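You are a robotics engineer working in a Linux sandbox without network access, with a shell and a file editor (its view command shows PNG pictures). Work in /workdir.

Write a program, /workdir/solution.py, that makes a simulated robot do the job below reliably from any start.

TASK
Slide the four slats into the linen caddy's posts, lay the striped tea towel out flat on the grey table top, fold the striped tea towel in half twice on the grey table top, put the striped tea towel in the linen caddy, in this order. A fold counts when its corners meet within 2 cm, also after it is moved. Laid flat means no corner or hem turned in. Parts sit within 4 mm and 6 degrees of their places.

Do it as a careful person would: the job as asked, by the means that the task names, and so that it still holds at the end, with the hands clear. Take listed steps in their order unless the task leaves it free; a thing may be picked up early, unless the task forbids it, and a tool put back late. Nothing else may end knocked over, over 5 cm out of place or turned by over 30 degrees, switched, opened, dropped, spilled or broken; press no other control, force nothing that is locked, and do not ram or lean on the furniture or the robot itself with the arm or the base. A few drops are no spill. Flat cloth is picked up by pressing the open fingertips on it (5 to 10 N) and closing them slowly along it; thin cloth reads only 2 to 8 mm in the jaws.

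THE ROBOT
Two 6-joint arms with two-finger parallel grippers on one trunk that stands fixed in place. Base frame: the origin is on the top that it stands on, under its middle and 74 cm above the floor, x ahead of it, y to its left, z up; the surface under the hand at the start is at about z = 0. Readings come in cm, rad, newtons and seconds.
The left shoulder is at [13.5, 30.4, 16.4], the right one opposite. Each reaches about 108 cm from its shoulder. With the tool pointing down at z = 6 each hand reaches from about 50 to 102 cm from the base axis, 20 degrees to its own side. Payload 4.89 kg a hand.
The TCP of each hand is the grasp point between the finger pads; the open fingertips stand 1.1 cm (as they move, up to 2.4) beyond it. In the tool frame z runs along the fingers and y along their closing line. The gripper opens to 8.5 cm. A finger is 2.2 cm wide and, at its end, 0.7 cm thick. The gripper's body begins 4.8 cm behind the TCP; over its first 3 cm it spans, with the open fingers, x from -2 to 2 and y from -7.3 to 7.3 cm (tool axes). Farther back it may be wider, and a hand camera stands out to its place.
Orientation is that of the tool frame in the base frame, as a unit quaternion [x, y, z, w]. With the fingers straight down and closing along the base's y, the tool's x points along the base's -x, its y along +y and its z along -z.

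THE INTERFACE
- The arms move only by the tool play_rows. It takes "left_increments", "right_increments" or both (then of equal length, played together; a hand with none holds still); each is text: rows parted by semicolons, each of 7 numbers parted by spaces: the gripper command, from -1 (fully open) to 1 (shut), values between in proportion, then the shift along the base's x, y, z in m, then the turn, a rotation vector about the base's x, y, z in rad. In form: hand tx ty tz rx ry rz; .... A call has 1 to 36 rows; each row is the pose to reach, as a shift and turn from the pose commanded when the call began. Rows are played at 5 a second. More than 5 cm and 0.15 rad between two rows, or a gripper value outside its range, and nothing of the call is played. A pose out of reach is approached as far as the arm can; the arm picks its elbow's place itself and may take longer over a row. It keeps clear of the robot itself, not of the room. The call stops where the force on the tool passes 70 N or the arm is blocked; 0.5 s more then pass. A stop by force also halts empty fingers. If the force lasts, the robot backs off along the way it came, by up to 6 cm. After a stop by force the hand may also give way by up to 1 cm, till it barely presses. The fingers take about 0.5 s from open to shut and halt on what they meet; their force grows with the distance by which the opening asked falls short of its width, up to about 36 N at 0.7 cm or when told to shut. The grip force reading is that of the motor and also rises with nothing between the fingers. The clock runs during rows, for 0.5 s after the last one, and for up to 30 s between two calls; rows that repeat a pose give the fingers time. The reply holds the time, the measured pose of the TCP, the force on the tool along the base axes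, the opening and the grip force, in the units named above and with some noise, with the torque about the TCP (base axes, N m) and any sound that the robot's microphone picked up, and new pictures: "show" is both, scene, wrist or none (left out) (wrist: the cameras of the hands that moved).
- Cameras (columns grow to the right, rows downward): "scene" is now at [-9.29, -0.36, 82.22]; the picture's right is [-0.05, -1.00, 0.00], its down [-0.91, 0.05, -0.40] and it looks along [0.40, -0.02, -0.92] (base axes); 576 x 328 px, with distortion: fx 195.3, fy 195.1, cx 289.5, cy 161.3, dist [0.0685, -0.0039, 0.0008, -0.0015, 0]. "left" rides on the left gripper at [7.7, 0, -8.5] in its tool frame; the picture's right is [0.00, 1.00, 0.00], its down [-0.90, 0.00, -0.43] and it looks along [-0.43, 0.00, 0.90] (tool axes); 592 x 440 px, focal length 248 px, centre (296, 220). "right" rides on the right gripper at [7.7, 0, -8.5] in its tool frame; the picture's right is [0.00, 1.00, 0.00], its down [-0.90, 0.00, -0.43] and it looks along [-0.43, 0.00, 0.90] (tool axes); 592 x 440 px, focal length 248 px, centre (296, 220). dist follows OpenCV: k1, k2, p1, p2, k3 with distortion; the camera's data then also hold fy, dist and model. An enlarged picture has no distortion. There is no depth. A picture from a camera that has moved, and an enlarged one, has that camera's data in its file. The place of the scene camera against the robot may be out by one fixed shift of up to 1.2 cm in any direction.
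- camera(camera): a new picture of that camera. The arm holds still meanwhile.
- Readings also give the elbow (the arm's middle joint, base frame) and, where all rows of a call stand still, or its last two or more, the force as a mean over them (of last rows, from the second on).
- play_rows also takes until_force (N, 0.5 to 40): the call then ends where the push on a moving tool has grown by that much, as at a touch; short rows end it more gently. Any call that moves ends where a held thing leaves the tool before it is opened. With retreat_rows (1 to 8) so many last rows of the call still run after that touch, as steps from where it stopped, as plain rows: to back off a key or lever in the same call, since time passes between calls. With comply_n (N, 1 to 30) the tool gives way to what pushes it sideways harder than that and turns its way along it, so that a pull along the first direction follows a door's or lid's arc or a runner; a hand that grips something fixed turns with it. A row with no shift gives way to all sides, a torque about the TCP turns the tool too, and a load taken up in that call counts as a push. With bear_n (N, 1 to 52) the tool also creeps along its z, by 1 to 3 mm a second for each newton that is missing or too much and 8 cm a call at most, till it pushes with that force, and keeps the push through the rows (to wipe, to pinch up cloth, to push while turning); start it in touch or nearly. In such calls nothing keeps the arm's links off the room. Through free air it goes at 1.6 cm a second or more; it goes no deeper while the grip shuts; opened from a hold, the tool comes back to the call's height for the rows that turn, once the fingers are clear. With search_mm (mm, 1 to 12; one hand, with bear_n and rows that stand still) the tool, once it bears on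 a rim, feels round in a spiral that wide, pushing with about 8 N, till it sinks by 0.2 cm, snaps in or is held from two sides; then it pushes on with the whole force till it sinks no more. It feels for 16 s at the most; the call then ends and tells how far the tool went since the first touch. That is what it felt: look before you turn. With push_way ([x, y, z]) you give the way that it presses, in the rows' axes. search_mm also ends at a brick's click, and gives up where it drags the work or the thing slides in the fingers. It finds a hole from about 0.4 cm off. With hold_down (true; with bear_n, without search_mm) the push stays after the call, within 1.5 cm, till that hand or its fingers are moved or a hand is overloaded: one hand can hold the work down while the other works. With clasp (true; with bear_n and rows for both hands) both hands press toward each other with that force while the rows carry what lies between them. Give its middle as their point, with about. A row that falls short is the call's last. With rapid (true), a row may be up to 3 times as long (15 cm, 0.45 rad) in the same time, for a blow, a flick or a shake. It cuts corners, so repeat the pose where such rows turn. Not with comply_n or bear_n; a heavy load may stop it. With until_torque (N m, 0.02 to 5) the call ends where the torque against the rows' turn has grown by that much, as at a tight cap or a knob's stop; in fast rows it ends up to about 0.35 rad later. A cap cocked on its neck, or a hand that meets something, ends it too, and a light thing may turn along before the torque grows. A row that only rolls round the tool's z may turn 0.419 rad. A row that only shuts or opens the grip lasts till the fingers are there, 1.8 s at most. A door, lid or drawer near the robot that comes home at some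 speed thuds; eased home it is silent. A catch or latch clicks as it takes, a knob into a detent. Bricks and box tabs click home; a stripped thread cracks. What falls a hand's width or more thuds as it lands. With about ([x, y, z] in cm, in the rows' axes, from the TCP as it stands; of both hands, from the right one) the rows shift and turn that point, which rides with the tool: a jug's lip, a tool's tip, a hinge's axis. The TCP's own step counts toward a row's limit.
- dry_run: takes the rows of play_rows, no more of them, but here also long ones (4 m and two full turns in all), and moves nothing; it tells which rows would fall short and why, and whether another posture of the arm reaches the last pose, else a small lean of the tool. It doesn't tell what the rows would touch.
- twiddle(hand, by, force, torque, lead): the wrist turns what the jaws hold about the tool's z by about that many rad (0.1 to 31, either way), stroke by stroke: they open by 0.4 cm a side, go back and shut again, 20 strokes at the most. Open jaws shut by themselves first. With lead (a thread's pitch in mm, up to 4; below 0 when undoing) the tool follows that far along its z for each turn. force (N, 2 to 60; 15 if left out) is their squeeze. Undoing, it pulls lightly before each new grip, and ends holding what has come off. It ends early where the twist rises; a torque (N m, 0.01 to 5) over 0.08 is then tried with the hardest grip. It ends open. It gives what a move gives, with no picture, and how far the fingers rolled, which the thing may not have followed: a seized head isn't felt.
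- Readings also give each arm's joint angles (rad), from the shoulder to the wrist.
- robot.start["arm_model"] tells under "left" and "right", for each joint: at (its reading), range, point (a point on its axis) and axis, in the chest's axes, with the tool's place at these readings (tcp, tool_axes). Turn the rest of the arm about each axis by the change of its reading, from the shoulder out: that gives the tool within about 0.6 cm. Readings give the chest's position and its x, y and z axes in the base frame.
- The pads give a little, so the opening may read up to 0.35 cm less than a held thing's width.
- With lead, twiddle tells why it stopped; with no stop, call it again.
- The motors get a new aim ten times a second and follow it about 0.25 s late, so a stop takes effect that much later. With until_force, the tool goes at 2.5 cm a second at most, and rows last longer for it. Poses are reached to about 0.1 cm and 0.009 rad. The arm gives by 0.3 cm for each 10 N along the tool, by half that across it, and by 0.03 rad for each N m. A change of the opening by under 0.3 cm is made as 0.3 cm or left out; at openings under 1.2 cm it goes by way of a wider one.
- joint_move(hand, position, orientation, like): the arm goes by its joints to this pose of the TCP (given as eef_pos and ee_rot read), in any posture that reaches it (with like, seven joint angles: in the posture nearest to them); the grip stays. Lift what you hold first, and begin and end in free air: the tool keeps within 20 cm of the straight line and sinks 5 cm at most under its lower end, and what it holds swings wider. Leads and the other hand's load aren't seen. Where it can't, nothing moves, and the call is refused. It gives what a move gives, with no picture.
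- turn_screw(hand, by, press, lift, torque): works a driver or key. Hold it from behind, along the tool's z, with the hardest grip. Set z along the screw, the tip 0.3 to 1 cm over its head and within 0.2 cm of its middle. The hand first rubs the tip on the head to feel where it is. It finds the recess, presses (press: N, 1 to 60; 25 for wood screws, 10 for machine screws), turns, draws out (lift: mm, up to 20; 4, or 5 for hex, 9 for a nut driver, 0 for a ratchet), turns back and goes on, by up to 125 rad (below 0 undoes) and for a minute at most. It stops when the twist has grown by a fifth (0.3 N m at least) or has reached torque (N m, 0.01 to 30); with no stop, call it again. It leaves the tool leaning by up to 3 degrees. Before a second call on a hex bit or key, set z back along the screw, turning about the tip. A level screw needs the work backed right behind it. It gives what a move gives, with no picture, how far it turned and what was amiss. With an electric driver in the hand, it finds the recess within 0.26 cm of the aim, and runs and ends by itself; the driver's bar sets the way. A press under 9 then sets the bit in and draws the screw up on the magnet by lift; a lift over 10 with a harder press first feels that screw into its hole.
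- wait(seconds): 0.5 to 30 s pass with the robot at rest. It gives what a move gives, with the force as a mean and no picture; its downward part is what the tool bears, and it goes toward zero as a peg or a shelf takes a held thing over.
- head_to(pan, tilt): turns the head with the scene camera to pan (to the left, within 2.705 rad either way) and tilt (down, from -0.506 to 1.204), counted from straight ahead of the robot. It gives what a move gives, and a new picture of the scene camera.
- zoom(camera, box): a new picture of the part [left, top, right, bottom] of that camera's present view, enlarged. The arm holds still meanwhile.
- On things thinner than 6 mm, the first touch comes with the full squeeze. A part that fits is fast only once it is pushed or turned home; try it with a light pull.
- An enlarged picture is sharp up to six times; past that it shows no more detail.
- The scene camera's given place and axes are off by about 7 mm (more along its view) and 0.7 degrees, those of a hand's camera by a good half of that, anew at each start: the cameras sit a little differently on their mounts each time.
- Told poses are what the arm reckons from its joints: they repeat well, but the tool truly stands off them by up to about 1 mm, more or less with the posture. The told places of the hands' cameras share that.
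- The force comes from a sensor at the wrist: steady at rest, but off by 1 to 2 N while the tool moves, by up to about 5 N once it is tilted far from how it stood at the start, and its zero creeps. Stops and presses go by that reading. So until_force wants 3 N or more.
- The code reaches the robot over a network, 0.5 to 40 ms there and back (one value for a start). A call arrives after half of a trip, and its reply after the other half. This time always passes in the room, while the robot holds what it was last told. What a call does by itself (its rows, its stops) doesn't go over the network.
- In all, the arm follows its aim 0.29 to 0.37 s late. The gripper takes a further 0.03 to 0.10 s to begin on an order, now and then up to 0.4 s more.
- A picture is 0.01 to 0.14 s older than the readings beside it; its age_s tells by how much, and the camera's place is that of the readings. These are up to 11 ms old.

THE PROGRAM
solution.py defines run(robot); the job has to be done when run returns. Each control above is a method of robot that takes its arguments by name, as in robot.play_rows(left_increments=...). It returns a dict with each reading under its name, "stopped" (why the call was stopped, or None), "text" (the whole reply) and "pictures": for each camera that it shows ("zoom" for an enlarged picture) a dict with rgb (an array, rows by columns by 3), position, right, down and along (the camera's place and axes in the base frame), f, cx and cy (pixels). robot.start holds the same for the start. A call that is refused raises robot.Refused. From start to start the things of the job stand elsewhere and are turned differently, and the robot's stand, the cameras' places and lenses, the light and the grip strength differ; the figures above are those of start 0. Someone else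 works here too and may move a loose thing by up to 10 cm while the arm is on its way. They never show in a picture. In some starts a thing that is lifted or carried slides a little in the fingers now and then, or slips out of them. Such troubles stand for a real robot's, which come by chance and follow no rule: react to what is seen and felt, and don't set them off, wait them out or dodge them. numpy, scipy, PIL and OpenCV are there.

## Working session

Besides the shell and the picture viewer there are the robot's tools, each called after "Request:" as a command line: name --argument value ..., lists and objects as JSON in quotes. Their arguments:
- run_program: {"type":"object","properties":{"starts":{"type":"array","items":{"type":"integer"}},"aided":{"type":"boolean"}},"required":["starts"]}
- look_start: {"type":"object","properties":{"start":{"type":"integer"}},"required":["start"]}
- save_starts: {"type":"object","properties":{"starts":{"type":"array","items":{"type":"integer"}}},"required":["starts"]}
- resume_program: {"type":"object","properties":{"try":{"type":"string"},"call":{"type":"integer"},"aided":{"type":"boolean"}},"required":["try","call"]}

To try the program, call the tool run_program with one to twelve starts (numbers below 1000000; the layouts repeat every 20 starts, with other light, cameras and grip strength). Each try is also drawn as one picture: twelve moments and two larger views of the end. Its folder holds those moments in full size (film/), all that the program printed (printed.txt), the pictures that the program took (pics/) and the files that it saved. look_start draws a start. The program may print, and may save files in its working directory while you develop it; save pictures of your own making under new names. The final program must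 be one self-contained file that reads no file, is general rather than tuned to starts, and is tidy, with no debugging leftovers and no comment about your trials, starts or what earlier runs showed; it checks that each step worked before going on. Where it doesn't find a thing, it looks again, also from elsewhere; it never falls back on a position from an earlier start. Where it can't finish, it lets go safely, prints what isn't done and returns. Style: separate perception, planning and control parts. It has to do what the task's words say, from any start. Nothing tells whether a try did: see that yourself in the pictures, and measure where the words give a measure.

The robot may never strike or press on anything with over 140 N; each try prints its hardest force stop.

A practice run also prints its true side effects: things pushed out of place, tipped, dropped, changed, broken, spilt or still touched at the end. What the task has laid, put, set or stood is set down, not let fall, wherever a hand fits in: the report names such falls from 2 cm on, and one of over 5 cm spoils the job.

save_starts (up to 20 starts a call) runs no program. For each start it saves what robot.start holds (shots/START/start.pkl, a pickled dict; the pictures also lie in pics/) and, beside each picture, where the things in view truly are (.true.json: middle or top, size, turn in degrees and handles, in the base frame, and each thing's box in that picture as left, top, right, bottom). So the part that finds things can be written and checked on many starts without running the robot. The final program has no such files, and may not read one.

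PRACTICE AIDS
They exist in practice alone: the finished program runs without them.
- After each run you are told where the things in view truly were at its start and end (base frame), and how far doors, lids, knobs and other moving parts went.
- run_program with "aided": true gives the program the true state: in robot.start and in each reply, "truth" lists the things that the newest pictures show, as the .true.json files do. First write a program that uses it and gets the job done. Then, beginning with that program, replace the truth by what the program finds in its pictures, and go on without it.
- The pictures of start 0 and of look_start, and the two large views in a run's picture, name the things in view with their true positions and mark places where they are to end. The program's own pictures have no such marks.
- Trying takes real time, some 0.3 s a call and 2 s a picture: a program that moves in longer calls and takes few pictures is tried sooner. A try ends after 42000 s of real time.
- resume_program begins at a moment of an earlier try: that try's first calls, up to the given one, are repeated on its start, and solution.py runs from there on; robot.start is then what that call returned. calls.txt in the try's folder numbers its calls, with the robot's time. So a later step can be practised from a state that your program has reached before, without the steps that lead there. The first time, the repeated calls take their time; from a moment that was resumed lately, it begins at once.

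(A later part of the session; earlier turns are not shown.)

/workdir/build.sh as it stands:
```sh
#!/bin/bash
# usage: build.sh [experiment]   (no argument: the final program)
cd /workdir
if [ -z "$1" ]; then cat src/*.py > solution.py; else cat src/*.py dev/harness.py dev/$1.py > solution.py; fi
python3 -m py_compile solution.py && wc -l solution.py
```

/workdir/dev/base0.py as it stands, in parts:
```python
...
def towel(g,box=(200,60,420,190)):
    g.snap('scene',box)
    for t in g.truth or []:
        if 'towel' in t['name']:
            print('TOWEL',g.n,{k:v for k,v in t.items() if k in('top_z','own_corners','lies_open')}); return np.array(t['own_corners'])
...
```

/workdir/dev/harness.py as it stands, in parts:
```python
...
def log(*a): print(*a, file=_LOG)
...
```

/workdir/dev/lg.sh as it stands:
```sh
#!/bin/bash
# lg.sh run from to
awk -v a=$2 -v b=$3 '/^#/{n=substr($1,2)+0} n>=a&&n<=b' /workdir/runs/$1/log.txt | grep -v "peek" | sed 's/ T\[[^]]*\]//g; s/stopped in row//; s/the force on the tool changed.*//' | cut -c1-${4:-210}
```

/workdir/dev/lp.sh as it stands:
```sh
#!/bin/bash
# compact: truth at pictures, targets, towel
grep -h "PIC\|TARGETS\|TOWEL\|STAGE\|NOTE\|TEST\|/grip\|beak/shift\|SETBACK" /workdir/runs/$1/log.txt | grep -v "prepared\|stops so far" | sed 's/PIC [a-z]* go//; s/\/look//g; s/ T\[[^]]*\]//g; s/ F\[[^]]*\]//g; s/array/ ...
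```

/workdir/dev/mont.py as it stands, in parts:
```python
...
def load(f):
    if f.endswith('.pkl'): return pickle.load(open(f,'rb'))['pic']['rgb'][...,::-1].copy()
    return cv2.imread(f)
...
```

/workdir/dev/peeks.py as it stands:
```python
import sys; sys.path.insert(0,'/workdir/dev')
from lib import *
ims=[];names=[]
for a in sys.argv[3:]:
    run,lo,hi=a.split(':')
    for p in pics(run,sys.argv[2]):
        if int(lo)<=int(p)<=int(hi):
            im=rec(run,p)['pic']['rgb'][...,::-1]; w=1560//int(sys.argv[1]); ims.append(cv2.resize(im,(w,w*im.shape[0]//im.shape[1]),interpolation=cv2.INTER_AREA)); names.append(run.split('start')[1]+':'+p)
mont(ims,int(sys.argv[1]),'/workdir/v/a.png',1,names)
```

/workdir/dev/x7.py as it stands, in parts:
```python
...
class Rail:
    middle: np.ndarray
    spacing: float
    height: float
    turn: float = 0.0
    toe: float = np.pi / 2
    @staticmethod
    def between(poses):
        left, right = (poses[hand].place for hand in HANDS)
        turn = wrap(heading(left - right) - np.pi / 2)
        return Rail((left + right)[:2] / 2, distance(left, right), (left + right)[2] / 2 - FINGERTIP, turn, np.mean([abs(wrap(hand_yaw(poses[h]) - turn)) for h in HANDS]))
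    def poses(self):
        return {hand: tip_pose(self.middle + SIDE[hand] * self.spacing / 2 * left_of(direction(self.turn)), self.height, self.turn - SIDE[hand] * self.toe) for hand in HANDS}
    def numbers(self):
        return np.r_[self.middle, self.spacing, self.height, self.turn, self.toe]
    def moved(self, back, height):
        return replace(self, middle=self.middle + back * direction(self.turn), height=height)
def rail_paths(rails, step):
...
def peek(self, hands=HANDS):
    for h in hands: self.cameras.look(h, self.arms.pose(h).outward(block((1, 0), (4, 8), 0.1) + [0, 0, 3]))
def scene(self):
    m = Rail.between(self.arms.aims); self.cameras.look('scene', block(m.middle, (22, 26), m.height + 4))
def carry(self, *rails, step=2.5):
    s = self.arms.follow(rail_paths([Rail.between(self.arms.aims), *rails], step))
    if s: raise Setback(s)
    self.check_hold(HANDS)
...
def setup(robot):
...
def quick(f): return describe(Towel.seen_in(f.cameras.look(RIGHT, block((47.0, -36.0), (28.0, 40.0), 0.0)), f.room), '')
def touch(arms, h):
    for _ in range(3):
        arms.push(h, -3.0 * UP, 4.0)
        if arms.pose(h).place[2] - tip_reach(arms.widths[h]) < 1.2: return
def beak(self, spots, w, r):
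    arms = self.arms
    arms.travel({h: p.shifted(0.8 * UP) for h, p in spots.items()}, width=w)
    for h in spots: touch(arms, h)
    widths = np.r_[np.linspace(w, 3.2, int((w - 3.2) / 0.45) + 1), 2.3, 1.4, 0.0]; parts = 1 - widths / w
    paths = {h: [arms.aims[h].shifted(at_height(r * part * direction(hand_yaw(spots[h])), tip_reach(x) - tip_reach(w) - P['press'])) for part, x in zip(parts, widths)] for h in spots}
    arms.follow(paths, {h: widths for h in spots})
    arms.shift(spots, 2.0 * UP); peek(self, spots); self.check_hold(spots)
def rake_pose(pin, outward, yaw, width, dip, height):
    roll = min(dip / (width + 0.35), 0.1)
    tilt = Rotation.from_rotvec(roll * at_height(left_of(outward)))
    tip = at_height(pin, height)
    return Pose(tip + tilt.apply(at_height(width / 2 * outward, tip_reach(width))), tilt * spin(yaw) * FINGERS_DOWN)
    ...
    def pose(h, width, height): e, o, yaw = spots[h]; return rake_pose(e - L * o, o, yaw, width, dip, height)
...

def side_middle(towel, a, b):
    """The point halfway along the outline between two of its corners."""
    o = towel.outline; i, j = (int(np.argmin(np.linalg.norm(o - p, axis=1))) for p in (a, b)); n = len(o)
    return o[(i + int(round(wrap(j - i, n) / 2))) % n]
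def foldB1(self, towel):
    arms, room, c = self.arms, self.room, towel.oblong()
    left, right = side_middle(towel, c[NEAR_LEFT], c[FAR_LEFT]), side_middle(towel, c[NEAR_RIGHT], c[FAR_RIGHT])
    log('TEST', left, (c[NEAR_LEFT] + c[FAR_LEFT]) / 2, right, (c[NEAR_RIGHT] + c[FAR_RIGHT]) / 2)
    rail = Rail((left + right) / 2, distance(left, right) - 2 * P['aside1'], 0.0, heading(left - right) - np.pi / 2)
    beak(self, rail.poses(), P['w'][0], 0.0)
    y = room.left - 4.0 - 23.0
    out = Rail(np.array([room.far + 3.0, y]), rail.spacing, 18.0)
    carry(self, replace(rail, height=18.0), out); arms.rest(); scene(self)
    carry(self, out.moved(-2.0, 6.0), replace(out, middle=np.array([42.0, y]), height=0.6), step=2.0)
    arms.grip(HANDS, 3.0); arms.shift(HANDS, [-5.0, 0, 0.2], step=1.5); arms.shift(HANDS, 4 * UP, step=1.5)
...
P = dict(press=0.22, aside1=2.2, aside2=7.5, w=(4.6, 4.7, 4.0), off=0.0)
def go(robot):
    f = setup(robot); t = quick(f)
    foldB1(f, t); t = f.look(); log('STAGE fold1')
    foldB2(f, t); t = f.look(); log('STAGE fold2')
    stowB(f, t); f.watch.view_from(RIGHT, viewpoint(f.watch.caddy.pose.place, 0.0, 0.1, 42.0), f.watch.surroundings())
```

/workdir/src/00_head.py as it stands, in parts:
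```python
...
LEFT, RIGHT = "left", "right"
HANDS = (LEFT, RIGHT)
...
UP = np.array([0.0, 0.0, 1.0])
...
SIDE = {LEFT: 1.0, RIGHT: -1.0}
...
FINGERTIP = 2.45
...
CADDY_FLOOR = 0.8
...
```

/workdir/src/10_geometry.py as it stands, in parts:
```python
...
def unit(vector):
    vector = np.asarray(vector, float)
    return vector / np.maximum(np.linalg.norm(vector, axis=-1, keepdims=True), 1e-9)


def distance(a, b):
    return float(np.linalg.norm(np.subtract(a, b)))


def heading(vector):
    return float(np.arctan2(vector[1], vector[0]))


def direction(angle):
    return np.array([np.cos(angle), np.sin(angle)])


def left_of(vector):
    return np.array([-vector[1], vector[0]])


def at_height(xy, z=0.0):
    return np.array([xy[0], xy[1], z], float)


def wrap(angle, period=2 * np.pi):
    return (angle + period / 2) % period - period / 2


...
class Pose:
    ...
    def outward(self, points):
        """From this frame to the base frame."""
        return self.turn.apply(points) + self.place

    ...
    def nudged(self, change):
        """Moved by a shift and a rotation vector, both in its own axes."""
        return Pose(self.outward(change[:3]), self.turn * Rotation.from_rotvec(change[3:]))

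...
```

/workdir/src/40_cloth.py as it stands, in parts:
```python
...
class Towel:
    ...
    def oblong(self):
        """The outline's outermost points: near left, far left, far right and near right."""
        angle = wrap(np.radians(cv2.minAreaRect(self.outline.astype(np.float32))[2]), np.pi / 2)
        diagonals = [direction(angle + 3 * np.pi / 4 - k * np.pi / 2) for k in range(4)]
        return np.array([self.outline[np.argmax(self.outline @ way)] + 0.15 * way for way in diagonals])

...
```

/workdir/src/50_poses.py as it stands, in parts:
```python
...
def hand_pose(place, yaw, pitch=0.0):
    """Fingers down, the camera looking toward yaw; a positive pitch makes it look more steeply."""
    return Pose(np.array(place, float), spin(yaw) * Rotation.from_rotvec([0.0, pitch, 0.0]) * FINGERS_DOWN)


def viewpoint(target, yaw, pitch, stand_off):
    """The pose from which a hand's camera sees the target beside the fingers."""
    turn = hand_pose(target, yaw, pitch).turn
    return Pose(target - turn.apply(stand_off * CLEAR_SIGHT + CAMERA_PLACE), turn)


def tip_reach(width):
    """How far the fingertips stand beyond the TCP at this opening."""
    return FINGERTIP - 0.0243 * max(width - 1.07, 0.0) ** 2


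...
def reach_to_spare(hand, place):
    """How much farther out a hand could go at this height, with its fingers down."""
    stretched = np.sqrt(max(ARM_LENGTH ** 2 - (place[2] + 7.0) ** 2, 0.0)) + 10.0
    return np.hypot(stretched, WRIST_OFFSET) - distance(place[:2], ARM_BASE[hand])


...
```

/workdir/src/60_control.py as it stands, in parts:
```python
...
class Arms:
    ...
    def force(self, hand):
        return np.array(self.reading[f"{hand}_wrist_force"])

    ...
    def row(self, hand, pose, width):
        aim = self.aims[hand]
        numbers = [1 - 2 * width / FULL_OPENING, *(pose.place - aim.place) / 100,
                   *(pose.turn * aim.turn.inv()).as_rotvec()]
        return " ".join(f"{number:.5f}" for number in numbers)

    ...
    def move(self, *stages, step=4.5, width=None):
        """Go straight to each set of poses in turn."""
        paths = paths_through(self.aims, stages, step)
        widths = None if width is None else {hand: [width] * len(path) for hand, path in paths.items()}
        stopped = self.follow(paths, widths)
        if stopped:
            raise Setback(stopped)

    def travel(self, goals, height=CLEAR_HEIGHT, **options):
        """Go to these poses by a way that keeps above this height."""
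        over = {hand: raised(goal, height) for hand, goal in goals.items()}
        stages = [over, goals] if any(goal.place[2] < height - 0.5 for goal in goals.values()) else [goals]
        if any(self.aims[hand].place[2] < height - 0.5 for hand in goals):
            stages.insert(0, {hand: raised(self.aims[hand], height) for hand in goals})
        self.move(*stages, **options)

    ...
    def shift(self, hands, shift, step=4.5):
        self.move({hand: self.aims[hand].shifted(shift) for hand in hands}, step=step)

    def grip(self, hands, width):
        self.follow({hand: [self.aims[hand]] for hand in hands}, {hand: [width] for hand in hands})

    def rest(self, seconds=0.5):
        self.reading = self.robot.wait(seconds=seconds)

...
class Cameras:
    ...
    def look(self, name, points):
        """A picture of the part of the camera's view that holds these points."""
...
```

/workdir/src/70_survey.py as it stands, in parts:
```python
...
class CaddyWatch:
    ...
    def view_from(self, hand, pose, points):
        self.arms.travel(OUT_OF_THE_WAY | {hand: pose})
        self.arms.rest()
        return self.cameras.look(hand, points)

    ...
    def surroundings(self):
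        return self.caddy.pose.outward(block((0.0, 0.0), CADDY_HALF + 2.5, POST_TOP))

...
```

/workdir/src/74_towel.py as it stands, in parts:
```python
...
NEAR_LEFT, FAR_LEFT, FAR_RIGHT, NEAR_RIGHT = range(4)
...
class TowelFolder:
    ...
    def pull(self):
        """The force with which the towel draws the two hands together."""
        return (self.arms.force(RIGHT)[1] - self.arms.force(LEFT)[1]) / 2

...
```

```bash
cd /workdir; bash dev/lp.sh 047_start2 220 | tail -n 30; python3 - <<'E'
import pickle
d=pickle.load(open('runs/047_start2/snap_022.pkl','rb'))
for t in d['truth']: print(t)
E
cat runs/047_start2/printed.txt
```

```text
#5 /quick ([[60.2, -54.8, 0.1], [30.4, -53.8, 0.1], [31.8, -7.9, 0.1], [62.6, -9.5, 0.2]], 1.0, 1.2)
TOWEL  area 1.07 size [30.94 45.79 29.85 46.38] uneven 1.3 oblong [[31.9, -7.6], [62.8, -9.3], [60.3, -55.0], [30.5, -54.0]]
TEST [47.29 -7.5 ] [47.37 -8.46] [ 45.35 -53.55] [ 45.39 -54.5 ]
#10 /foldB1/beak/shift/move | l [47.23, -9.73, 4.44] y-92.3 op0.28 | r [45.46, -51.34, 4.38] y87.4 op0.24 
#11 /foldB1/beak/peek ([[58.6, -55.0, 0.1], [31.6, -53.7, 0.1], [33.8, -7.8, 0.1], [61.2, -9.4, 0.2]], 0.91, 3.5)
#15 /foldB1/scene ([[71.2, -55.3, 4.5], [70.7, -54.8, 4.3], [70.4, -9.0, 4.3], [70.7, -9.5, 3.7]], 0.11, 19.5)
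#17 /foldB1/grip | l [42.05, -10.41, 3.05] y-89.8 op3.01 | r [42.04, -52.07, 3.01] y90.0 op3.04 
#22 /overview ([[55.8, -55.1, 0.7], [56.1, -54.8, 0.7], [55.9, -9.0, 0.5], [56.4, -9.6, 0.6]], 0.53, 1.6)
TOWEL  area 0.56 size [15.72 46.48 15.68 46.34] uneven 1.4 oblong [[40.8, -7.9], [56.5, -8.9], [56.2, -55.4], [40.6, -54.3]]
STAGE fold1
#26 /foldB2/beak/shift/move | r [50.17, -31.68, 4.42] y-4.1 op0.38 
#27 /foldB2/beak/peek ([[55.9, -53.2, 0.7], [56.2, -53.0, 0.7], [56.2, -10.9, 0.5], [56.6, -11.5, 0.6]], 0.47, 5.2)
#29 /foldB2/see ([[58.2, -34.2, 4.8], [55.2, -33.0, 3.3], [52.1, -29.6, 3.5], [54.0, -28.3, 5.0]], 0.07, 27.2)
#32 /foldB2/see ([[75.2, -17.7, 4.1], [72.6, -20.0, 2.7], [68.7, -22.8, 3.0], [67.8, -21.1, 4.5]], 0.07, 26.5)
#34 /foldB2/peek ([[59.9, -18.1, 0.1], [59.7, -18.5, 0.1], [59.2, -21.7, 0.1], [58.0, -20.5, 0.1]], 0.27, 4.4)
#35 /foldB2/grip | r [38.18, -24.97, 3.91] y90.0 op3.01 
#37 /foldB2/peek ([[59.7, -18.1, 0.1], [59.5, -18.5, 0.1], [59.0, -21.7, 0.1], [57.8, -20.6, 0.1]], 0.28, 3.3)
TOWEL  area 0.30 size [23.41 18.53 21.74 14.4 ] uneven 1.3 oblong [[36.5, -18.6], [59.9, -17.9], [58.0, -36.3], [36.5, -33.0]]
STAGE fold2
#44 /stowB/beak/shift/move | r [38.0, -24.96, 4.62] y89.9 op0.32 
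#45 /stowB/beak/peek ([[57.5, -17.2, 0.1], [58.2, -18.2, 0.5], [57.9, -21.3, 0.1], [56.6, -20.2, 0.1]], 0.27, 4.9)
#48 /stowB ([[67.7, 16.2, 10.5], [65.5, 15.0, 9.1], [63.3, 13.0, 9.2], [62.8, 12.8, 9.4]], 0.06, 32.3)
#51 /stowB/peek ([[56.6, 16.8, 0.9], [57.6, 15.1, 0.9], [55.4, 11.8, 1.0], [56.4, 12.3, 0.9]], 0.27, 4.8)
#52 /stowB/grip | r [37.26, 7.6, 4.38] y90.5 op2.03 
#56 /view_from ([[56.6, 16.8, 0.9], [57.6, 15.1, 0.9], [55.4, 11.8, 1.0], [56.4, 12.3, 0.9]], 0.29, 3.4)
{'name': 'linen caddy', 'centre': [46.8, 7.6, 3.2], 'size': [23.5, 29.5, 6.4], 'yaw': 90.0, 'tilt': 0, 'foot_top_z': [0.0, 6.4]}
{'name': 'long green slat', 'centre': [46.1, 24.2, 3.3], 'size': [25.9, 0.6, 5.0], 'yaw': 174.0, 'tilt': 0, 'foot_top_z': [0.8, 5.8]}
{'name': 'short green slat', 'centre': [46.5, 27.6, 3.3], 'size': [19.9, 0.6, 5.0], 'yaw': 174.0, 'tilt': 0, 'foot_top_z': [0.8, 5.8]}
{'name': 'short green slat', 'centre': [46.9, 30.9, 3.3], 'size': [19.9, 0.6, 5.0], 'yaw': 174.0, 'tilt': 0, 'foot_top_z': [0.8, 5.8]}
{'name': 'long green slat', 'centre': [47.2, 34.3, 3.3], 'size': [25.9, 0.6, 5.0], 'yaw': 174.0, 'tilt': 0, 'foot_top_z': [0.8, 5.8]}
{'name': 'striped tea towel', 'centre': [49.0, -31.7, 0.2], 'corners': [[40.5, -54.1, 0.7], [55.8, -55.1, 0.7], [55.9, -9.0, 0.5], [40.7, -8.4, 0.9]], 'top_z': 1.6, 'own_corners': [[55.8, -55.1, 0.7], [56.1, -54.8, 0.7], [55.9, -9.0, 0.5], [56.4, -9.6, 0.6]], 'lies_open': 0.53}
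{'name': 'grey table top', 'top': [27.0, -11.0, 0.0], 'size': [118.9, 79.0], 'yaw': 90.0}
{'name': 'linen caddy', 'top': [46.8, 7.6, 0.8], 'size': [20.9, 26.9], 'yaw': 90.0}
{'name': 'slat rack', 'centre': [46.7, 29.3, 1.1], 'size': [12.5, 28.0, 2.2], 'yaw': 84.0, 'tilt': 0, 'foot_top_z': [0.0, 2.2]}
```

View /workdir/runs/047_start2/film.png

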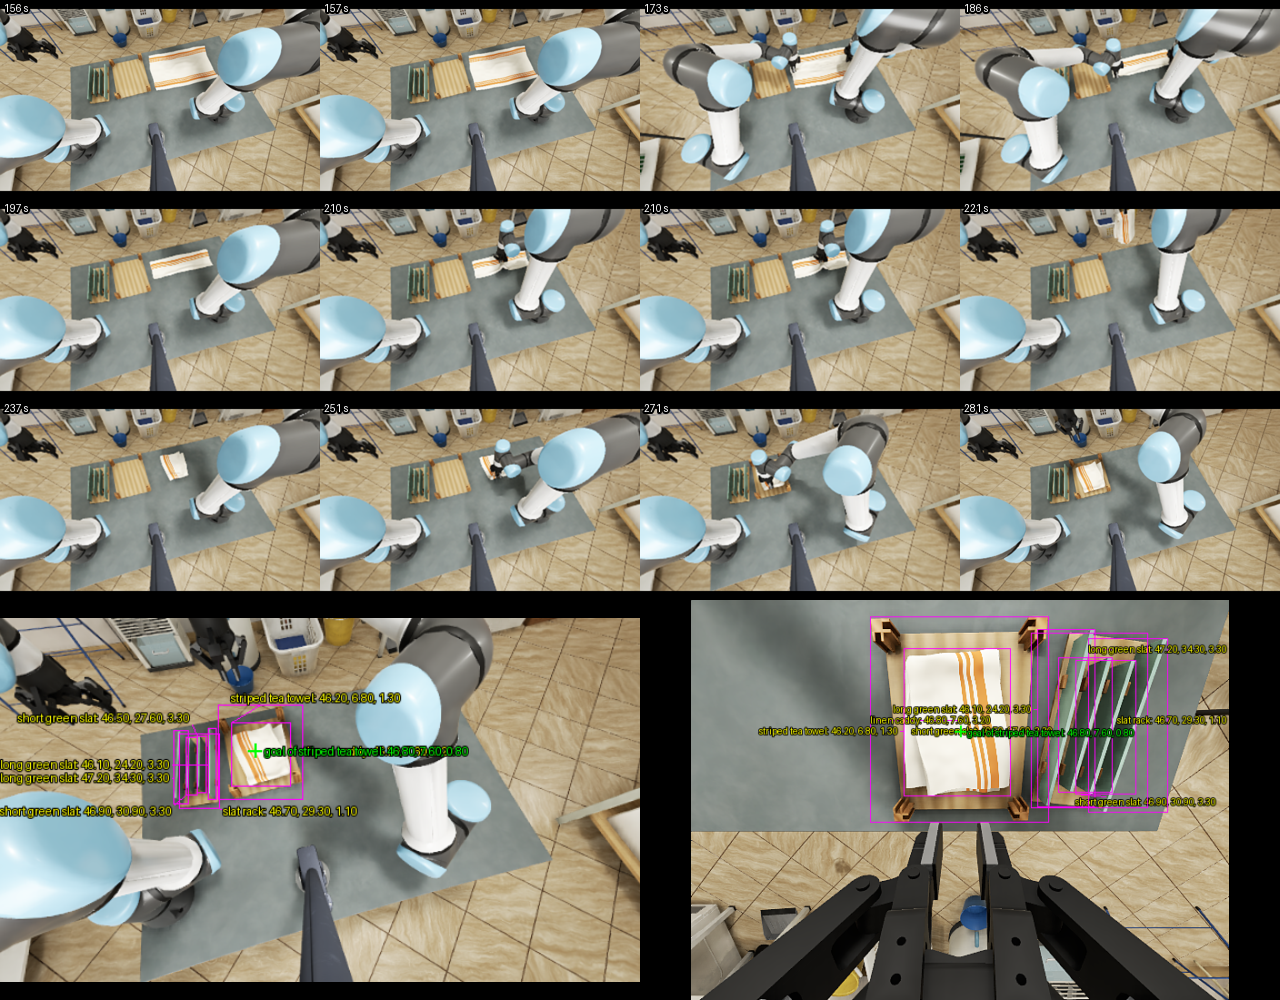

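```bash
cd /workdir; python3 - <<'E'
s=open('dev/base10.py').read()
a=s.index('def rake_pose'); b=s.index('def side_middle')
s=s[:a]+s[b:s.index('def foldB1')]
s=s.replace("""    toe: float = np.pi / 2
""","""    lean: float = 0.0
""")
a=s.index('    @staticmethod\n    def between'); b=s.index('    def moved')
s=s[:a]+'''    @staticmethod
    def between(poses):
        left, right = (poses[hand].outward(FINGERTIP * UP) for hand in HANDS)
        lean = np.mean([np.arccos(min(-poses[hand].turn.apply(UP)[2], 1.0)) for hand in HANDS])
        return Rail((left + right)[:2] / 2, distance(left, right), (left + right)[2] / 2, wrap(heading(left - right) - np.pi / 2), lean)
    def poses(self):
        tips = {hand: at_height(self.middle + SIDE[hand] * self.spacing / 2 * left_of(direction(self.turn)), self.height) for hand in HANDS}
        return {hand: hand_pose(tip, self.turn - SIDE[hand] * np.pi / 2, -self.lean).nudged(np.r_[-FINGERTIP * UP, 0, 0, 0]) for hand, tip in tips.items()}
    def numbers(self):
        return np.r_[self.middle, self.spacing, self.height, self.turn, self.lean]
'''+s[b:]
s+='''
def dry(arms, paths):
    texts = {f"{h}_increments": "; ".join(arms.row(h, p, arms.widths[h]) for p in path) for h, path in paths.items()}
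    return arms.robot.dry_run(**texts)['text']
'''
open('dev/base11.py','w').write(s)
open('dev/x7.py','w').write(s+'''
P = {}
def go(robot):
    f = setup(robot); arms = f.arms
    for mid, z, turn in [((43, -30), 1, -90), ((43, -28), 1, -70), ((43, -28), 1, -55), ((45, -22), 26, -60), ((66, -20), 26, 0), ((40, -20), 1, 0), ((38, 8), 8, 0), ((62, 8), 26, 0), ((46, 2), 8, -90), ((46, 14), 8, 90)]:
        for lean in (0, 8, 14):
            r = Rail(np.array(mid, float), 24.0, z, np.radians(turn), np.radians(lean))
            try: arms.travel(r.poses(), width=4.6)
            except Setback as e: print(mid, z, turn, lean, 'TRAVEL', e); continue
            rs = [replace(r, spacing=s).poses() for s in np.arange(23, 8, -1.0)]
            print(mid, z, turn, lean, dry(arms, {h: [p[h] for p in rs] for h in HANDS})[:200].replace('\\n', ' / '))
''')
E
./build.sh x7; for r in 015_start2 016_start1 015_start1; do echo $r; bash dev/lp.sh $r 150 | grep -A40 "STAGE flat" | grep -v "peek\|/grip" ; done
```

```text
1789 solution.py
015_start2
STAGE flat
016_start1
015_start1
STAGE flat
#100 /fold_length/fold_over/corner_near ([[31.8, -30.2, 1.5], [62.0, -29.0, 1.2], [61.2, -8.3, 19.9], [31.4, -8.4, 22.0]], 0.51, 22.0)
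  NOTE left hand out of reach, approached as far as the arm can: row 2 (row 2: joint 3 at its end (1 is at the shoulder); short by 3.3 cm and 0.0 rad)
#112 /overview ([[31.0, -30.7, 1.0], [62.1, -29.8, 0.9], [61.4, -27.8, 2.1], [31.5, -29.9, 0.8]], 0.5, 2.1)
TOWEL  area 0.45 size [32.72 15.5  32.67 21.91] uneven 9.7 oblong [[30.5, -9.0], [62.7, -14.3], [63.9, -29.8], [31.2, -30.9]] [([31.3, -30.8], 1.04), 
STAGE fold1
  NOTE left hand out of reach, approached as far as the arm can: row 2 (row 2: joint 3 at its end (1 is at the shoulder); short by 2.5 cm and 0.0 rad)
```

Request:
resume_program --try "047_start2" --call 102 --aided true

```text
start 2: the program ran to its end; ended at 265 s after 55 calls; force stops 0; side effects: none; picture: runs/049_start2/film.png
truly, at the start (base frame, cm): linen caddy middle [46.8, 7.6, 3.2], turned 90.0 degrees; long green slat middle [46.1, 24.2, 3.3], turned 174.0 degrees; short green slat middle [46.5, 27.6, 3.3], turned 174.0 degrees; short green slat middle [46.9, 30.9, 3.3], turned 174.0 degrees; long green slat middle [47.2, 34.3, 3.3], turned 174.0 degrees; striped tea towel middle [44.3, -27.4, 2.1], its own corners [[32.4, -29.8, 0.1], [35.9, -20.3, 0.1], [41.0, -20.1, 0.1], [53.1, -34.0, 0.1]], 21% lying open; grey table top top [27.0, -11.0, 0.0], turned 90.0 degrees; linen caddy top [46.8, 7.6, 0.8], turned 90.0 degrees; slat rack middle [46.7, 29.3, 1.1], turned 84.0 degrees
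truly, at the end (base frame, cm): linen caddy middle [46.8, 7.6, 3.2], turned 90.0 degrees; long green slat middle [46.1, 24.2, 3.3], turned 174.0 degrees; short green slat middle [46.5, 27.6, 3.3], turned 174.0 degrees; short green slat middle [46.9, 30.9, 3.3], turned 174.0 degrees; long green slat middle [47.2, 34.3, 3.3], turned 174.0 degrees; striped tea towel middle [49.0, -31.7, 0.2], its own corners [[55.8, -55.1, 0.7], [56.1, -54.8, 0.7], [55.9, -9.0, 0.5], [56.4, -9.6, 0.6]], 53% lying open; grey table top top [27.0, -11.0, 0.0], turned 90.0 degrees; linen caddy top [46.8, 7.6, 0.8], turned 90.0 degrees; slat rack middle [46.7, 29.3, 1.1], turned 84.0 degrees
(43, -30) 1 -90 0 every row is in reach
(43, -30) 1 -90 8 TRAVEL a pose is out of reach
(43, -30) 1 -90 14 TRAVEL a pose is out of reach
(43, -28) 1 -70 0 every row is in reach
(43, -28) 1 -70 8 TRAVEL a pose is out of reach
(43, -28) 1 -70 14 TRAVEL a pose is out of reach
(43, -28) 1 -55 0 every row is in reach
(43, -28) 1 -55 8 TRAVEL a pose is out of reach
(43, -28) 1 -55 14 TRAVEL a pose is out of reach
(45, -22) 26 -60 0 every row is in reach
(45, -22) 26 -60 8 every row is in reach
(45, -22) 26 -60 14 every row is in reach
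(66, -20) 26 0 0 every row is in reach
(66, -20) 26 0 8 every row is in reach
(66, -20) 26 0 14 every row is in reach
(40, -20) 1 0 0 every row is in reach
(40, -20) 1 0 8 every row is in reach
(40, -20) 1 0 14 every row is in reach
(38, 8) 8 0 0 every row is in reach
(38, 8) 8 0 8 every row is in reach
(38, 8) 8 0 14 every row is in reach
(62, 8) 26 0 0 every row is in reach
(62, 8) 26 0 8 every row is in reach
(62, 8) 26 0 14 every row is in reach
(46, 2) 8 -90 0 every row is in reach
(46, 2) 8 -90 8 every row is in reach
(46, 2) 8 -90 14 every row is in reach
(46, 14) 8 90 0 TRAVEL a pose is out of reach
(46, 14) 8 90 8 TRAVEL stopped in row 2 (left hand): the arm was blocked (hand on the other arm); the commanded pose is now the measured one
(46, 14) 8 90 14 TRAVEL a pose is out of reach
```

```bash
cd /workdir; cat dev/base11.py > dev/x7.py; cat >> dev/x7.py <<'E'
P = {}
def go(robot):
    f = setup(robot); arms = f.arms
    for mid, z, turn in [((43, -30), 5, -90), ((43, -28), 5, -70), ((43, -26), 5, -50), ((66, -20), 26, 0), ((40, -20), 5, 0), ((38, 8), 8, 0), ((46, 2), 8, -90)]:
        for lean in (0, 6):
            r = Rail(np.array(mid, float), 19.0, z, np.radians(turn), np.radians(lean))
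            try: arms.travel(r.poses(), width=4.6, height=10)
            except Setback as e: print(mid, z, turn, lean, 'TRAVEL', e); continue
            for s in np.arange(17, 9, -1.0):
                try: arms.move(replace(r, spacing=s).poses())
                except Setback as e: print(mid, z, turn, lean, s, str(e)[:80], [l[:200] for l in arms.reading['text'].split('\n') if 'reach' in l]); break
            else: print(mid, z, turn, lean, 'all ok')
            try: arms.move(r.poses())
            except Setback as e: print('back', e)
E
./build.sh x7
```

```text
1792 solution.py
```

Request:
resume_program --try "047_start2" --call 102 --aided true

```text
start 2: the program ran to its end; ended at 339 s after 139 calls; force stops 0; side effects: none; picture: runs/050_start2/film.png
truly, at the start (base frame, cm): linen caddy middle [46.8, 7.6, 3.2], turned 90.0 degrees; long green slat middle [46.1, 24.2, 3.3], turned 174.0 degrees; short green slat middle [46.5, 27.6, 3.3], turned 174.0 degrees; short green slat middle [46.9, 30.9, 3.3], turned 174.0 degrees; long green slat middle [47.2, 34.3, 3.3], turned 174.0 degrees; striped tea towel middle [44.3, -27.4, 2.1], its own corners [[32.4, -29.8, 0.1], [35.9, -20.3, 0.1], [41.0, -20.1, 0.1], [53.1, -34.0, 0.1]], 21% lying open; grey table top top [27.0, -11.0, 0.0], turned 90.0 degrees; linen caddy top [46.8, 7.6, 0.8], turned 90.0 degrees; slat rack middle [46.7, 29.3, 1.1], turned 84.0 degrees
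truly, at the end (base frame, cm): linen caddy middle [46.8, 7.6, 3.2], turned 90.0 degrees; long green slat middle [46.1, 24.2, 3.3], turned 174.0 degrees; short green slat middle [46.5, 27.6, 3.3], turned 174.0 degrees; short green slat middle [46.9, 30.9, 3.3], turned 174.0 degrees; long green slat middle [47.2, 34.3, 3.3], turned 174.0 degrees; striped tea towel middle [49.0, -31.7, 0.2], its own corners [[55.8, -55.1, 0.7], [56.1, -54.8, 0.7], [55.9, -9.0, 0.5], [56.4, -9.6, 0.6]], 53% lying open; grey table top top [27.0, -11.0, 0.0], turned 90.0 degrees; linen caddy top [46.8, 7.6, 0.8], turned 90.0 degrees; slat rack middle [46.7, 29.3, 1.1], turned 84.0 degrees
(43, -30) 5 -90 0 10.0 a pose is out of reach ['left hand out of reach, approached as far as the arm can: row 1 (row 1: the arm would meet the other arm; short by 0.4 cm and 0.0 rad)']
(43, -30) 5 -90 6 all ok
(43, -28) 5 -70 0 all ok
(43, -28) 5 -70 6 all ok
(43, -26) 5 -50 0 all ok
(43, -26) 5 -50 6 all ok
(66, -20) 26 0 0 all ok
(66, -20) 26 0 6 all ok
(40, -20) 5 0 0 all ok
(40, -20) 5 0 6 all ok
(38, 8) 8 0 0 all ok
(38, 8) 8 0 6 all ok
(46, 2) 8 -90 0 15.0 stopped in row 1 (left hand): the arm was blocked (arm near the other arm); the  []
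(46, 2) 8 -90 6 10.0 stopped in row 1 (left hand): the arm was blocked (arm near the other arm); the  []
```

```bash
cd /workdir; cat >> dev/base11.py <<'E'
def foldB1(self, towel):
    arms, room, c = self.arms, self.room, towel.oblong()
    left, right = side_middle(towel, c[NEAR_LEFT], c[FAR_LEFT]), side_middle(towel, c[NEAR_RIGHT], c[FAR_RIGHT])
    rail = Rail((left + right) / 2, distance(left, right) - 2 * P['aside1'], 0.0, heading(left - right) - np.pi / 2)
    beak(self, rail.poses(), P['w'][0], 0.0)
    y = room.left - 4.0 - 23.0
    out = Rail(np.array([room.far + 3.0, y]), rail.spacing, 18.0)
    carry(self, replace(rail, height=18.0), out); arms.rest()
    carry(self, out.moved(-2.0, 6.0), replace(out, middle=np.array([P['x'][0], y]), height=0.6), step=2.0)
    arms.grip(HANDS, 3.0); arms.shift(HANDS, [-5.0, 0, 0.2], step=1.5); arms.shift(HANDS, 4 * UP, step=1.5)
def foldB2(self, towel):
    arms, room, c = self.arms, self.room, towel.oblong()
    near, far = side_middle(towel, c[NEAR_LEFT], c[NEAR_RIGHT]), side_middle(towel, c[FAR_LEFT], c[FAR_RIGHT])
    way = unit(far - near); log('TEST', near, far); near, far = near + P['aside2'][1] * way, far - P['aside2'][0] * way
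    rail = Rail((near + far) / 2 + P['off'] * left_of(way), distance(near, far), 0.0, heading(way) - np.pi / 2)
    beak(self, rail.poses(), P['w'][1], 0.0)
    y = room.left - 16.0
    carry(self, replace(rail, height=10.0), replace(rail, middle=np.array([rail.middle[0], y - 4]), height=26.0), step=2.0); scene(self)
    out = Rail(np.array([room.far + 3.0, y]), rail.spacing, 26.0)
    carry(self, out); arms.rest(); scene(self)
    self.last = replace(out, middle=np.array([P['x'][1], y]), height=P['z'])
    carry(self, out.moved(-2.0, 9.0), self.last, step=2.0); peek(self)
    arms.grip(HANDS, 3.0); arms.shift(HANDS, 4 * UP, step=1.5); peek(self)
def stowB(self, towel):
    arms, caddy = self.arms, self.watch.caddy.pose
    rail = replace(self.last, height=0.8)
    beak(self, rail.poses(), P['w'][2], 0.0)
    goal = Rail(caddy.place[:2], rail.spacing, 0.0, wrap(caddy.yaw, np.pi)).moved(-9.2, CADDY_FLOOR + 0.9)
    carry(self, rail.moved(10.0, 15.0), rail.moved(14.0, 30.0), goal.moved(26.0, 30.0)); scene(self)
    carry(self, goal.moved(25.0, 16.0), goal.moved(12.0, 7.0), goal, step=1.8); scene(self)
    arms.grip(HANDS, 2.2); arms.shift(HANDS, 8 * UP, step=1.5); peek(self)
E
cat dev/base11.py > dev/x7.py; cat >> dev/x7.py <<'E'
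P = dict(press=0.22, aside1=2.2, aside2=(1.8, 2.0), w=(4.6, 4.8, 4.0), off=0.0, x=(39, 37), z=0.9)
def go(robot):
    f = setup(robot); t = quick(f)
    foldB1(f, t); t = f.look(); log('STAGE fold1')
    foldB2(f, t); t = f.look(); log('STAGE fold2')
    stowB(f, t); f.watch.view_from(RIGHT, viewpoint(f.watch.caddy.pose.place, 0.0, 0.1, 42.0), f.watch.surroundings())
E
./build.sh x7
```

```text
1815 solution.py
```

Request:
resume_program --try "015_start2" --call 80 --aided true

```text
start 2: the program ran to its end; ended at 239 s after 31 calls; force stops 0; side effects: striped tea towel is still touched; picture: runs/051_start2/film.png
truly, at the start (base frame, cm): linen caddy middle [46.8, 7.6, 3.2], turned 90.0 degrees; long green slat middle [46.1, 24.2, 3.3], turned 174.0 degrees; short green slat middle [46.5, 27.6, 3.3], turned 174.0 degrees; short green slat middle [46.9, 30.9, 3.3], turned 174.0 degrees; long green slat middle [47.2, 34.3, 3.3], turned 174.0 degrees; striped tea towel middle [44.3, -27.4, 2.1], its own corners [[32.4, -29.8, 0.1], [35.9, -20.3, 0.1], [41.0, -20.1, 0.1], [53.1, -34.0, 0.1]], 21% lying open; grey table top top [27.0, -11.0, 0.0], turned 90.0 degrees; linen caddy top [46.8, 7.6, 0.8], turned 90.0 degrees; slat rack middle [46.7, 29.3, 1.1], turned 84.0 degrees
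truly, at the end (base frame, cm): linen caddy middle [46.8, 7.6, 3.2], turned 90.0 degrees; long green slat middle [46.1, 24.2, 3.3], turned 174.0 degrees; short green slat middle [46.5, 27.6, 3.3], turned 174.0 degrees; short green slat middle [46.9, 30.9, 3.3], turned 174.0 degrees; long green slat middle [47.2, 34.3, 3.3], turned 174.0 degrees; striped tea towel middle [68.0, -20.8, 15.6], its own corners [[70.2, -12.3, 4.9], [70.1, -13.6, 4.2], [67.1, -16.3, 3.9], [67.3, -14.0, 5.5]], 7% lying open; grey table top top [27.0, -11.0, 0.0], turned 90.0 degrees; linen caddy top [46.8, 7.6, 0.8], turned 90.0 degrees
FAILED a pose is out of reach
```

Request:
resume_program --try "015_start1" --call 92 --aided true

```text
start 1: the program ran to its end; ended at 252 s after 31 calls; force stops 0; side effects: striped tea towel is still touched; picture: runs/052_start1/film.png
truly, at the start (base frame, cm): linen caddy middle [46.4, 8.1, 3.2], turned 91.0 degrees; long green slat middle [46.7, 23.8, 3.3], turned -177.0 degrees; short green slat middle [46.6, 27.2, 3.3], turned -177.0 degrees; short green slat middle [46.4, 30.5, 3.3], turned -177.0 degrees; long green slat middle [46.2, 33.9, 3.3], turned -177.0 degrees; striped tea towel middle [44.3, -27.4, 2.1], its own corners [[32.4, -29.8, 0.1], [35.9, -20.3, 0.1], [41.0, -20.1, 0.1], [53.1, -34.0, 0.1]], 21% lying open; grey table top top [27.0, -11.0, 0.0], turned 90.0 degrees; linen caddy top [46.4, 8.1, 0.8], turned 91.0 degrees; slat rack middle [46.5, 28.9, 1.1], turned 93.0 degrees
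truly, at the end (base frame, cm): linen caddy middle [46.4, 8.1, 3.2], turned 91.0 degrees; long green slat middle [46.7, 23.8, 3.3], turned -177.0 degrees; short green slat middle [46.6, 27.2, 3.3], turned -177.0 degrees; short green slat middle [46.4, 30.5, 3.3], turned -177.0 degrees; long green slat middle [46.2, 33.9, 3.3], turned -177.0 degrees; striped tea towel middle [70.0, -23.5, 14.2], its own corners [[71.5, -26.9, -1.1], [69.7, -13.3, 5.2], [69.8, -15.5, 5.0], [70.4, -29.3, 0.5]], 10% lying open; grey table top top [27.0, -11.0, 0.0], turned 90.0 degrees; linen caddy top [46.4, 8.1, 0.8], turned 91.0 degrees
FAILED a pose is out of reach
```

```bash
cd /workdir; for r in 051_start2 052_start1; do bash dev/lp.sh $r 150 | tail -n +7; done; python3 dev/peeks.py 4 "" 051_start2:22:60
```

```text
TOWEL  area 0.56 size [16.04 46.   15.85 46.47] uneven 1.1 oblong [[37.6, -7.8], [53.6, -9.2], [53.2, -55.2], [37.4, -54.2]]
STAGE fold1
TEST [ 38.2  -30.93] [ 54.41 -32.14]
#26 /foldB2/beak/shift/move | l [52.66, -32.05, 4.52] y176.0 op0.32 | r [40.23, -31.05, 4.94] y-4.4 op0.21 
#27 /foldB2/beak/peek ([[53.2, -53.0, 0.5], [53.4, -52.8, 0.5], [54.0, -11.0, 0.4], [54.7, -11.9, 0.5]], 0.47, 4.2)
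#28 /foldB2/beak/peek ([[53.2, -53.0, 0.5], [53.4, -52.8, 0.5], [54.0, -11.0, 0.4], [54.7, -12.0, 0.5]], 0.47, 4.2)
#30 /foldB2/scene ([[54.6, -25.1, 5.0], [54.3, -24.8, 4.6], [52.3, -22.5, 4.8], [53.0, -22.3, 5.7]], 0.07, 27.7)
  NOTE left hand out of reach, approached as far as the arm can: row 22 (row 22: joint 3 at its end (1 is at the shoulder); short by 0.5 cm and 0.035 
TOWEL  area 0.55 size [15.7  46.15 16.01 45.87] uneven 1.7 oblong [[37.6, -7.9], [53.3, -8.9], [53.4, -55.0], [37.4, -53.8]]
STAGE fold1
TEST [ 38.8  -30.83] [ 55.   -31.98]
#26 /foldB2/beak/shift/move | l [53.31, -31.91, 4.5] y176.7 op0.27 | r [40.69, -30.94, 4.44] y-4.1 op0.2 
#27 /foldB2/beak/peek ([[51.1, -53.6, 0.1], [51.5, -52.6, 1.8], [53.8, -11.1, 0.2], [53.7, -10.9, 0.1]], 0.47, 3.8)
#30 /foldB2/scene ([[39.9, -28.1, 0.1], [53.2, -24.0, 5.3], [52.0, -23.9, 5.2], [38.6, -24.0, 0.5]], 0.1, 27.7)
  NOTE left hand out of reach, approached as far as the arm can: row 24 (row 24: joint 3 at its end (1 is at the shoulder); short by 0.5 cm and 0.035 
```

View /workdir/v/a.png

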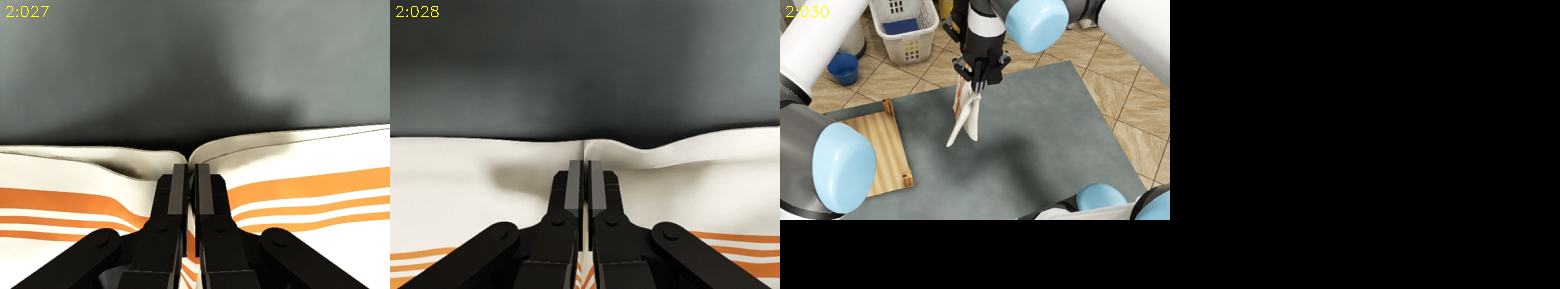

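```bash
cd /workdir; bash dev/lg.sh 052_start1 22 28; bash dev/lg.sh 051_start2 22 28; python3 dev/peeks.py 3 "" 052_start1:20:60 051_start2:27:28
```

```text
#22 t=229.4 go/foldB2/beak/travel/move | l [53.31, -31.88, 3.22] y176.7 F[-0.2, 0.3, 0.2] op4.85 | r [40.77, -30.96, 3.26] y-4.1 F[0.2, 0.4, -0.2] op4.85 
#23 t=231.1 go/foldB2/beak/touch/push | l [53.34, -31.86, 2.44] y176.7 F[0.0, 0.6, 1.9] op4.85 STOP  6 (left hand): 
#24 t=232.7 go/foldB2/beak/touch/push | r [40.76, -30.97, 2.36] y-4.1 F[0.0, 0.5, 2.1] op4.85 STOP  6 (right hand): 
#25 t=240.8 go/foldB2/beak | l [53.35, -31.92, 2.67] y176.7 F[-0.1, 0.3, 2.8] op0.27 | r [40.73, -30.93, 2.71] y-4.1 F[0.7, 1.3, 1.3] op0.2 
#26 t=241.7 go/foldB2/beak/shift/move | l [53.31, -31.91, 4.5] y176.7 F[-0.1, -0.1, -0.7] op0.27 | r [40.69, -30.94, 4.44] y-4.1 F[0.1, 0.4, -0.9] op0.2 
#22 t=199.3 go/foldB2/beak/travel/move | l [52.69, -32.09, 3.24] y176.0 F[0.0, 0.2, 0.4] op4.79 | r [40.27, -31.06, 3.25] y-4.4 F[-0.1, -0.1, 0.0] op4.83 
#23 t=200.9 go/foldB2/beak/touch/push | l [52.72, -32.08, 2.44] y176.0 F[0.7, 0.2, 1.6] op4.83 STOP  6 (left hand): 
#24 t=202.3 go/foldB2/beak/touch/push | r [40.3, -31.07, 2.79] y-4.4 F[-0.2, -0.2, -0.3] op4.83 STOP  4 (right hand): 
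#25 t=228.7 go/foldB2/beak | l [52.7, -32.09, 2.71] y176.0 F[0.5, -0.4, 2.5] op0.32 | r [40.24, -31.07, 2.88] y-4.4 F[0.2, 0.3, -0.4] op0.21 
#26 t=229.6 go/foldB2/beak/shift/move | l [52.66, -32.05, 4.52] y176.0 F[0.4, -0.1, -0.2] op0.32 | r [40.23, -31.05, 4.94] y-4.4 F[0.2, 0.0, -0.4] op0.21 
```

View /workdir/v/a.png

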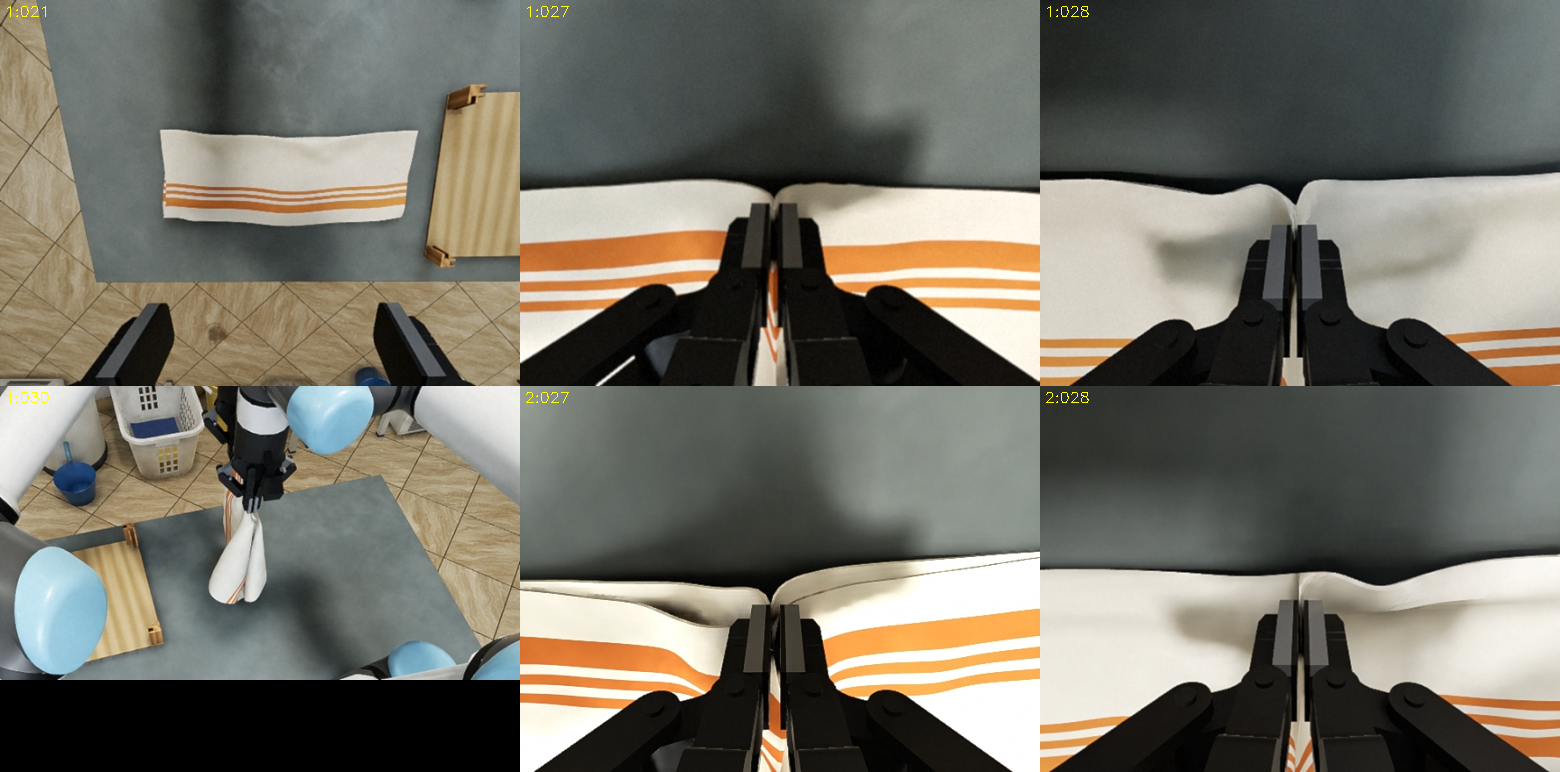

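```bash
cd /workdir; python3 - <<'E'
s=open('dev/base11.py').read()
s=s.replace("""    out = Rail(np.array([room.far + 3.0, y]), rail.spacing, 18.0)
    carry(self, replace(rail, height=18.0), out); arms.rest()
""","""    rail = replace(rail, height=18.0)
    carry(self, replace(rail, spacing=rail.spacing - 0.5)); arms.rest(); slack = self.pull()
    for k in range(6):
        carry(self, rail); log('TEST', rail.spacing, self.pull() - slack)
        if self.pull() > slack + P['tension']: break
        rail = replace(rail, spacing=rail.spacing + 0.4)
    out = Rail(np.array([room.far + 3.0, y]), rail.spacing, 18.0)
    carry(self, out); arms.rest()
""")
s=s.replace("""    way = unit(far - near); log('TEST', near, far); near, far""","""    way = left_of(unit(c[FAR_RIGHT] - c[FAR_LEFT])); m = (c[FAR_RIGHT] + c[FAR_LEFT]) / 2
    log('TEST', near, far, m); near, far = (m + ((p - m) @ way) * way for p in (near, far))
    near, far""")
s=s.replace("y = room.left - 16.0","y = room.left - 12.0").replace("""rail.spacing, 26.0)
""","""rail.spacing, 24.0)
    while reach_to_spare(LEFT, out.poses()[LEFT].place) < 0: out = out.moved(-0.5, out.height)
""").replace("y - 4]), height=26.0","y - 6]), height=24.0")
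s=s.replace("""        if arms.pose(h).place[2] - tip_reach(arms.widths[h]) < 1.2: return""","""        if arms.force(h)[2] > free + 1.2: return""").replace("""def touch(arms, h):
""","""def touch(arms, h):
    free = arms.force(h)[2]
""")
open('dev/base11.py','w').write(s)
E
cat dev/base11.py > dev/x7.py; cat >> dev/x7.py <<'E'
P = dict(press=0.28, tension=1.5, aside1=2.2, aside2=(2.8, 1.8), w=(4.6, 6.0, 4.5), off=0.0, x=(39, 37), z=0.9)
def go(robot):
    f = setup(robot); t = quick(f)
    foldB1(f, t); t = f.look(); log('STAGE fold1')
    foldB2(f, t); t = f.look(); log('STAGE fold2')
    stowB(f, t); f.watch.view_from(RIGHT, viewpoint(f.watch.caddy.pose.place, 0.0, 0.1, 42.0), f.watch.surroundings())
E
./build.sh x7
```

```text
1825 solution.py
```

Request:
resume_program --try "015_start2" --call 80 --aided true

```text
start 2: the program ran to its end; ended at 287 s after 71 calls; force stops 0; side effects: none; picture: runs/053_start2/film.png
truly, at the start (base frame, cm): linen caddy middle [46.8, 7.6, 3.2], turned 90.0 degrees; long green slat middle [46.1, 24.2, 3.3], turned 174.0 degrees; short green slat middle [46.5, 27.6, 3.3], turned 174.0 degrees; short green slat middle [46.9, 30.9, 3.3], turned 174.0 degrees; long green slat middle [47.2, 34.3, 3.3], turned 174.0 degrees; striped tea towel middle [44.3, -27.4, 2.1], its own corners [[32.4, -29.8, 0.1], [35.9, -20.3, 0.1], [41.0, -20.1, 0.1], [53.1, -34.0, 0.1]], 21% lying open; grey table top top [27.0, -11.0, 0.0], turned 90.0 degrees; linen caddy top [46.8, 7.6, 0.8], turned 90.0 degrees; slat rack middle [46.7, 29.3, 1.1], turned 84.0 degrees
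truly, at the end (base frame, cm): linen caddy middle [46.8, 7.6, 3.2], turned 90.0 degrees; long green slat middle [46.1, 24.2, 3.3], turned 174.0 degrees; short green slat middle [46.5, 27.6, 3.3], turned 174.0 degrees; short green slat middle [46.9, 30.9, 3.3], turned 174.0 degrees; long green slat middle [47.2, 34.3, 3.3], turned 174.0 degrees; striped tea towel middle [46.5, 4.4, 1.5], its own corners [[57.3, 13.5, 0.9], [59.5, 6.5, 2.1], [60.0, -0.7, 0.9], [55.8, 13.7, 0.9]], 32% lying open; grey table top top [27.0, -11.0, 0.0], turned 90.0 degrees; linen caddy top [46.8, 7.6, 0.8], turned 90.0 degrees; slat rack middle [46.7, 29.3, 1.1], turned 84.0 degrees
```

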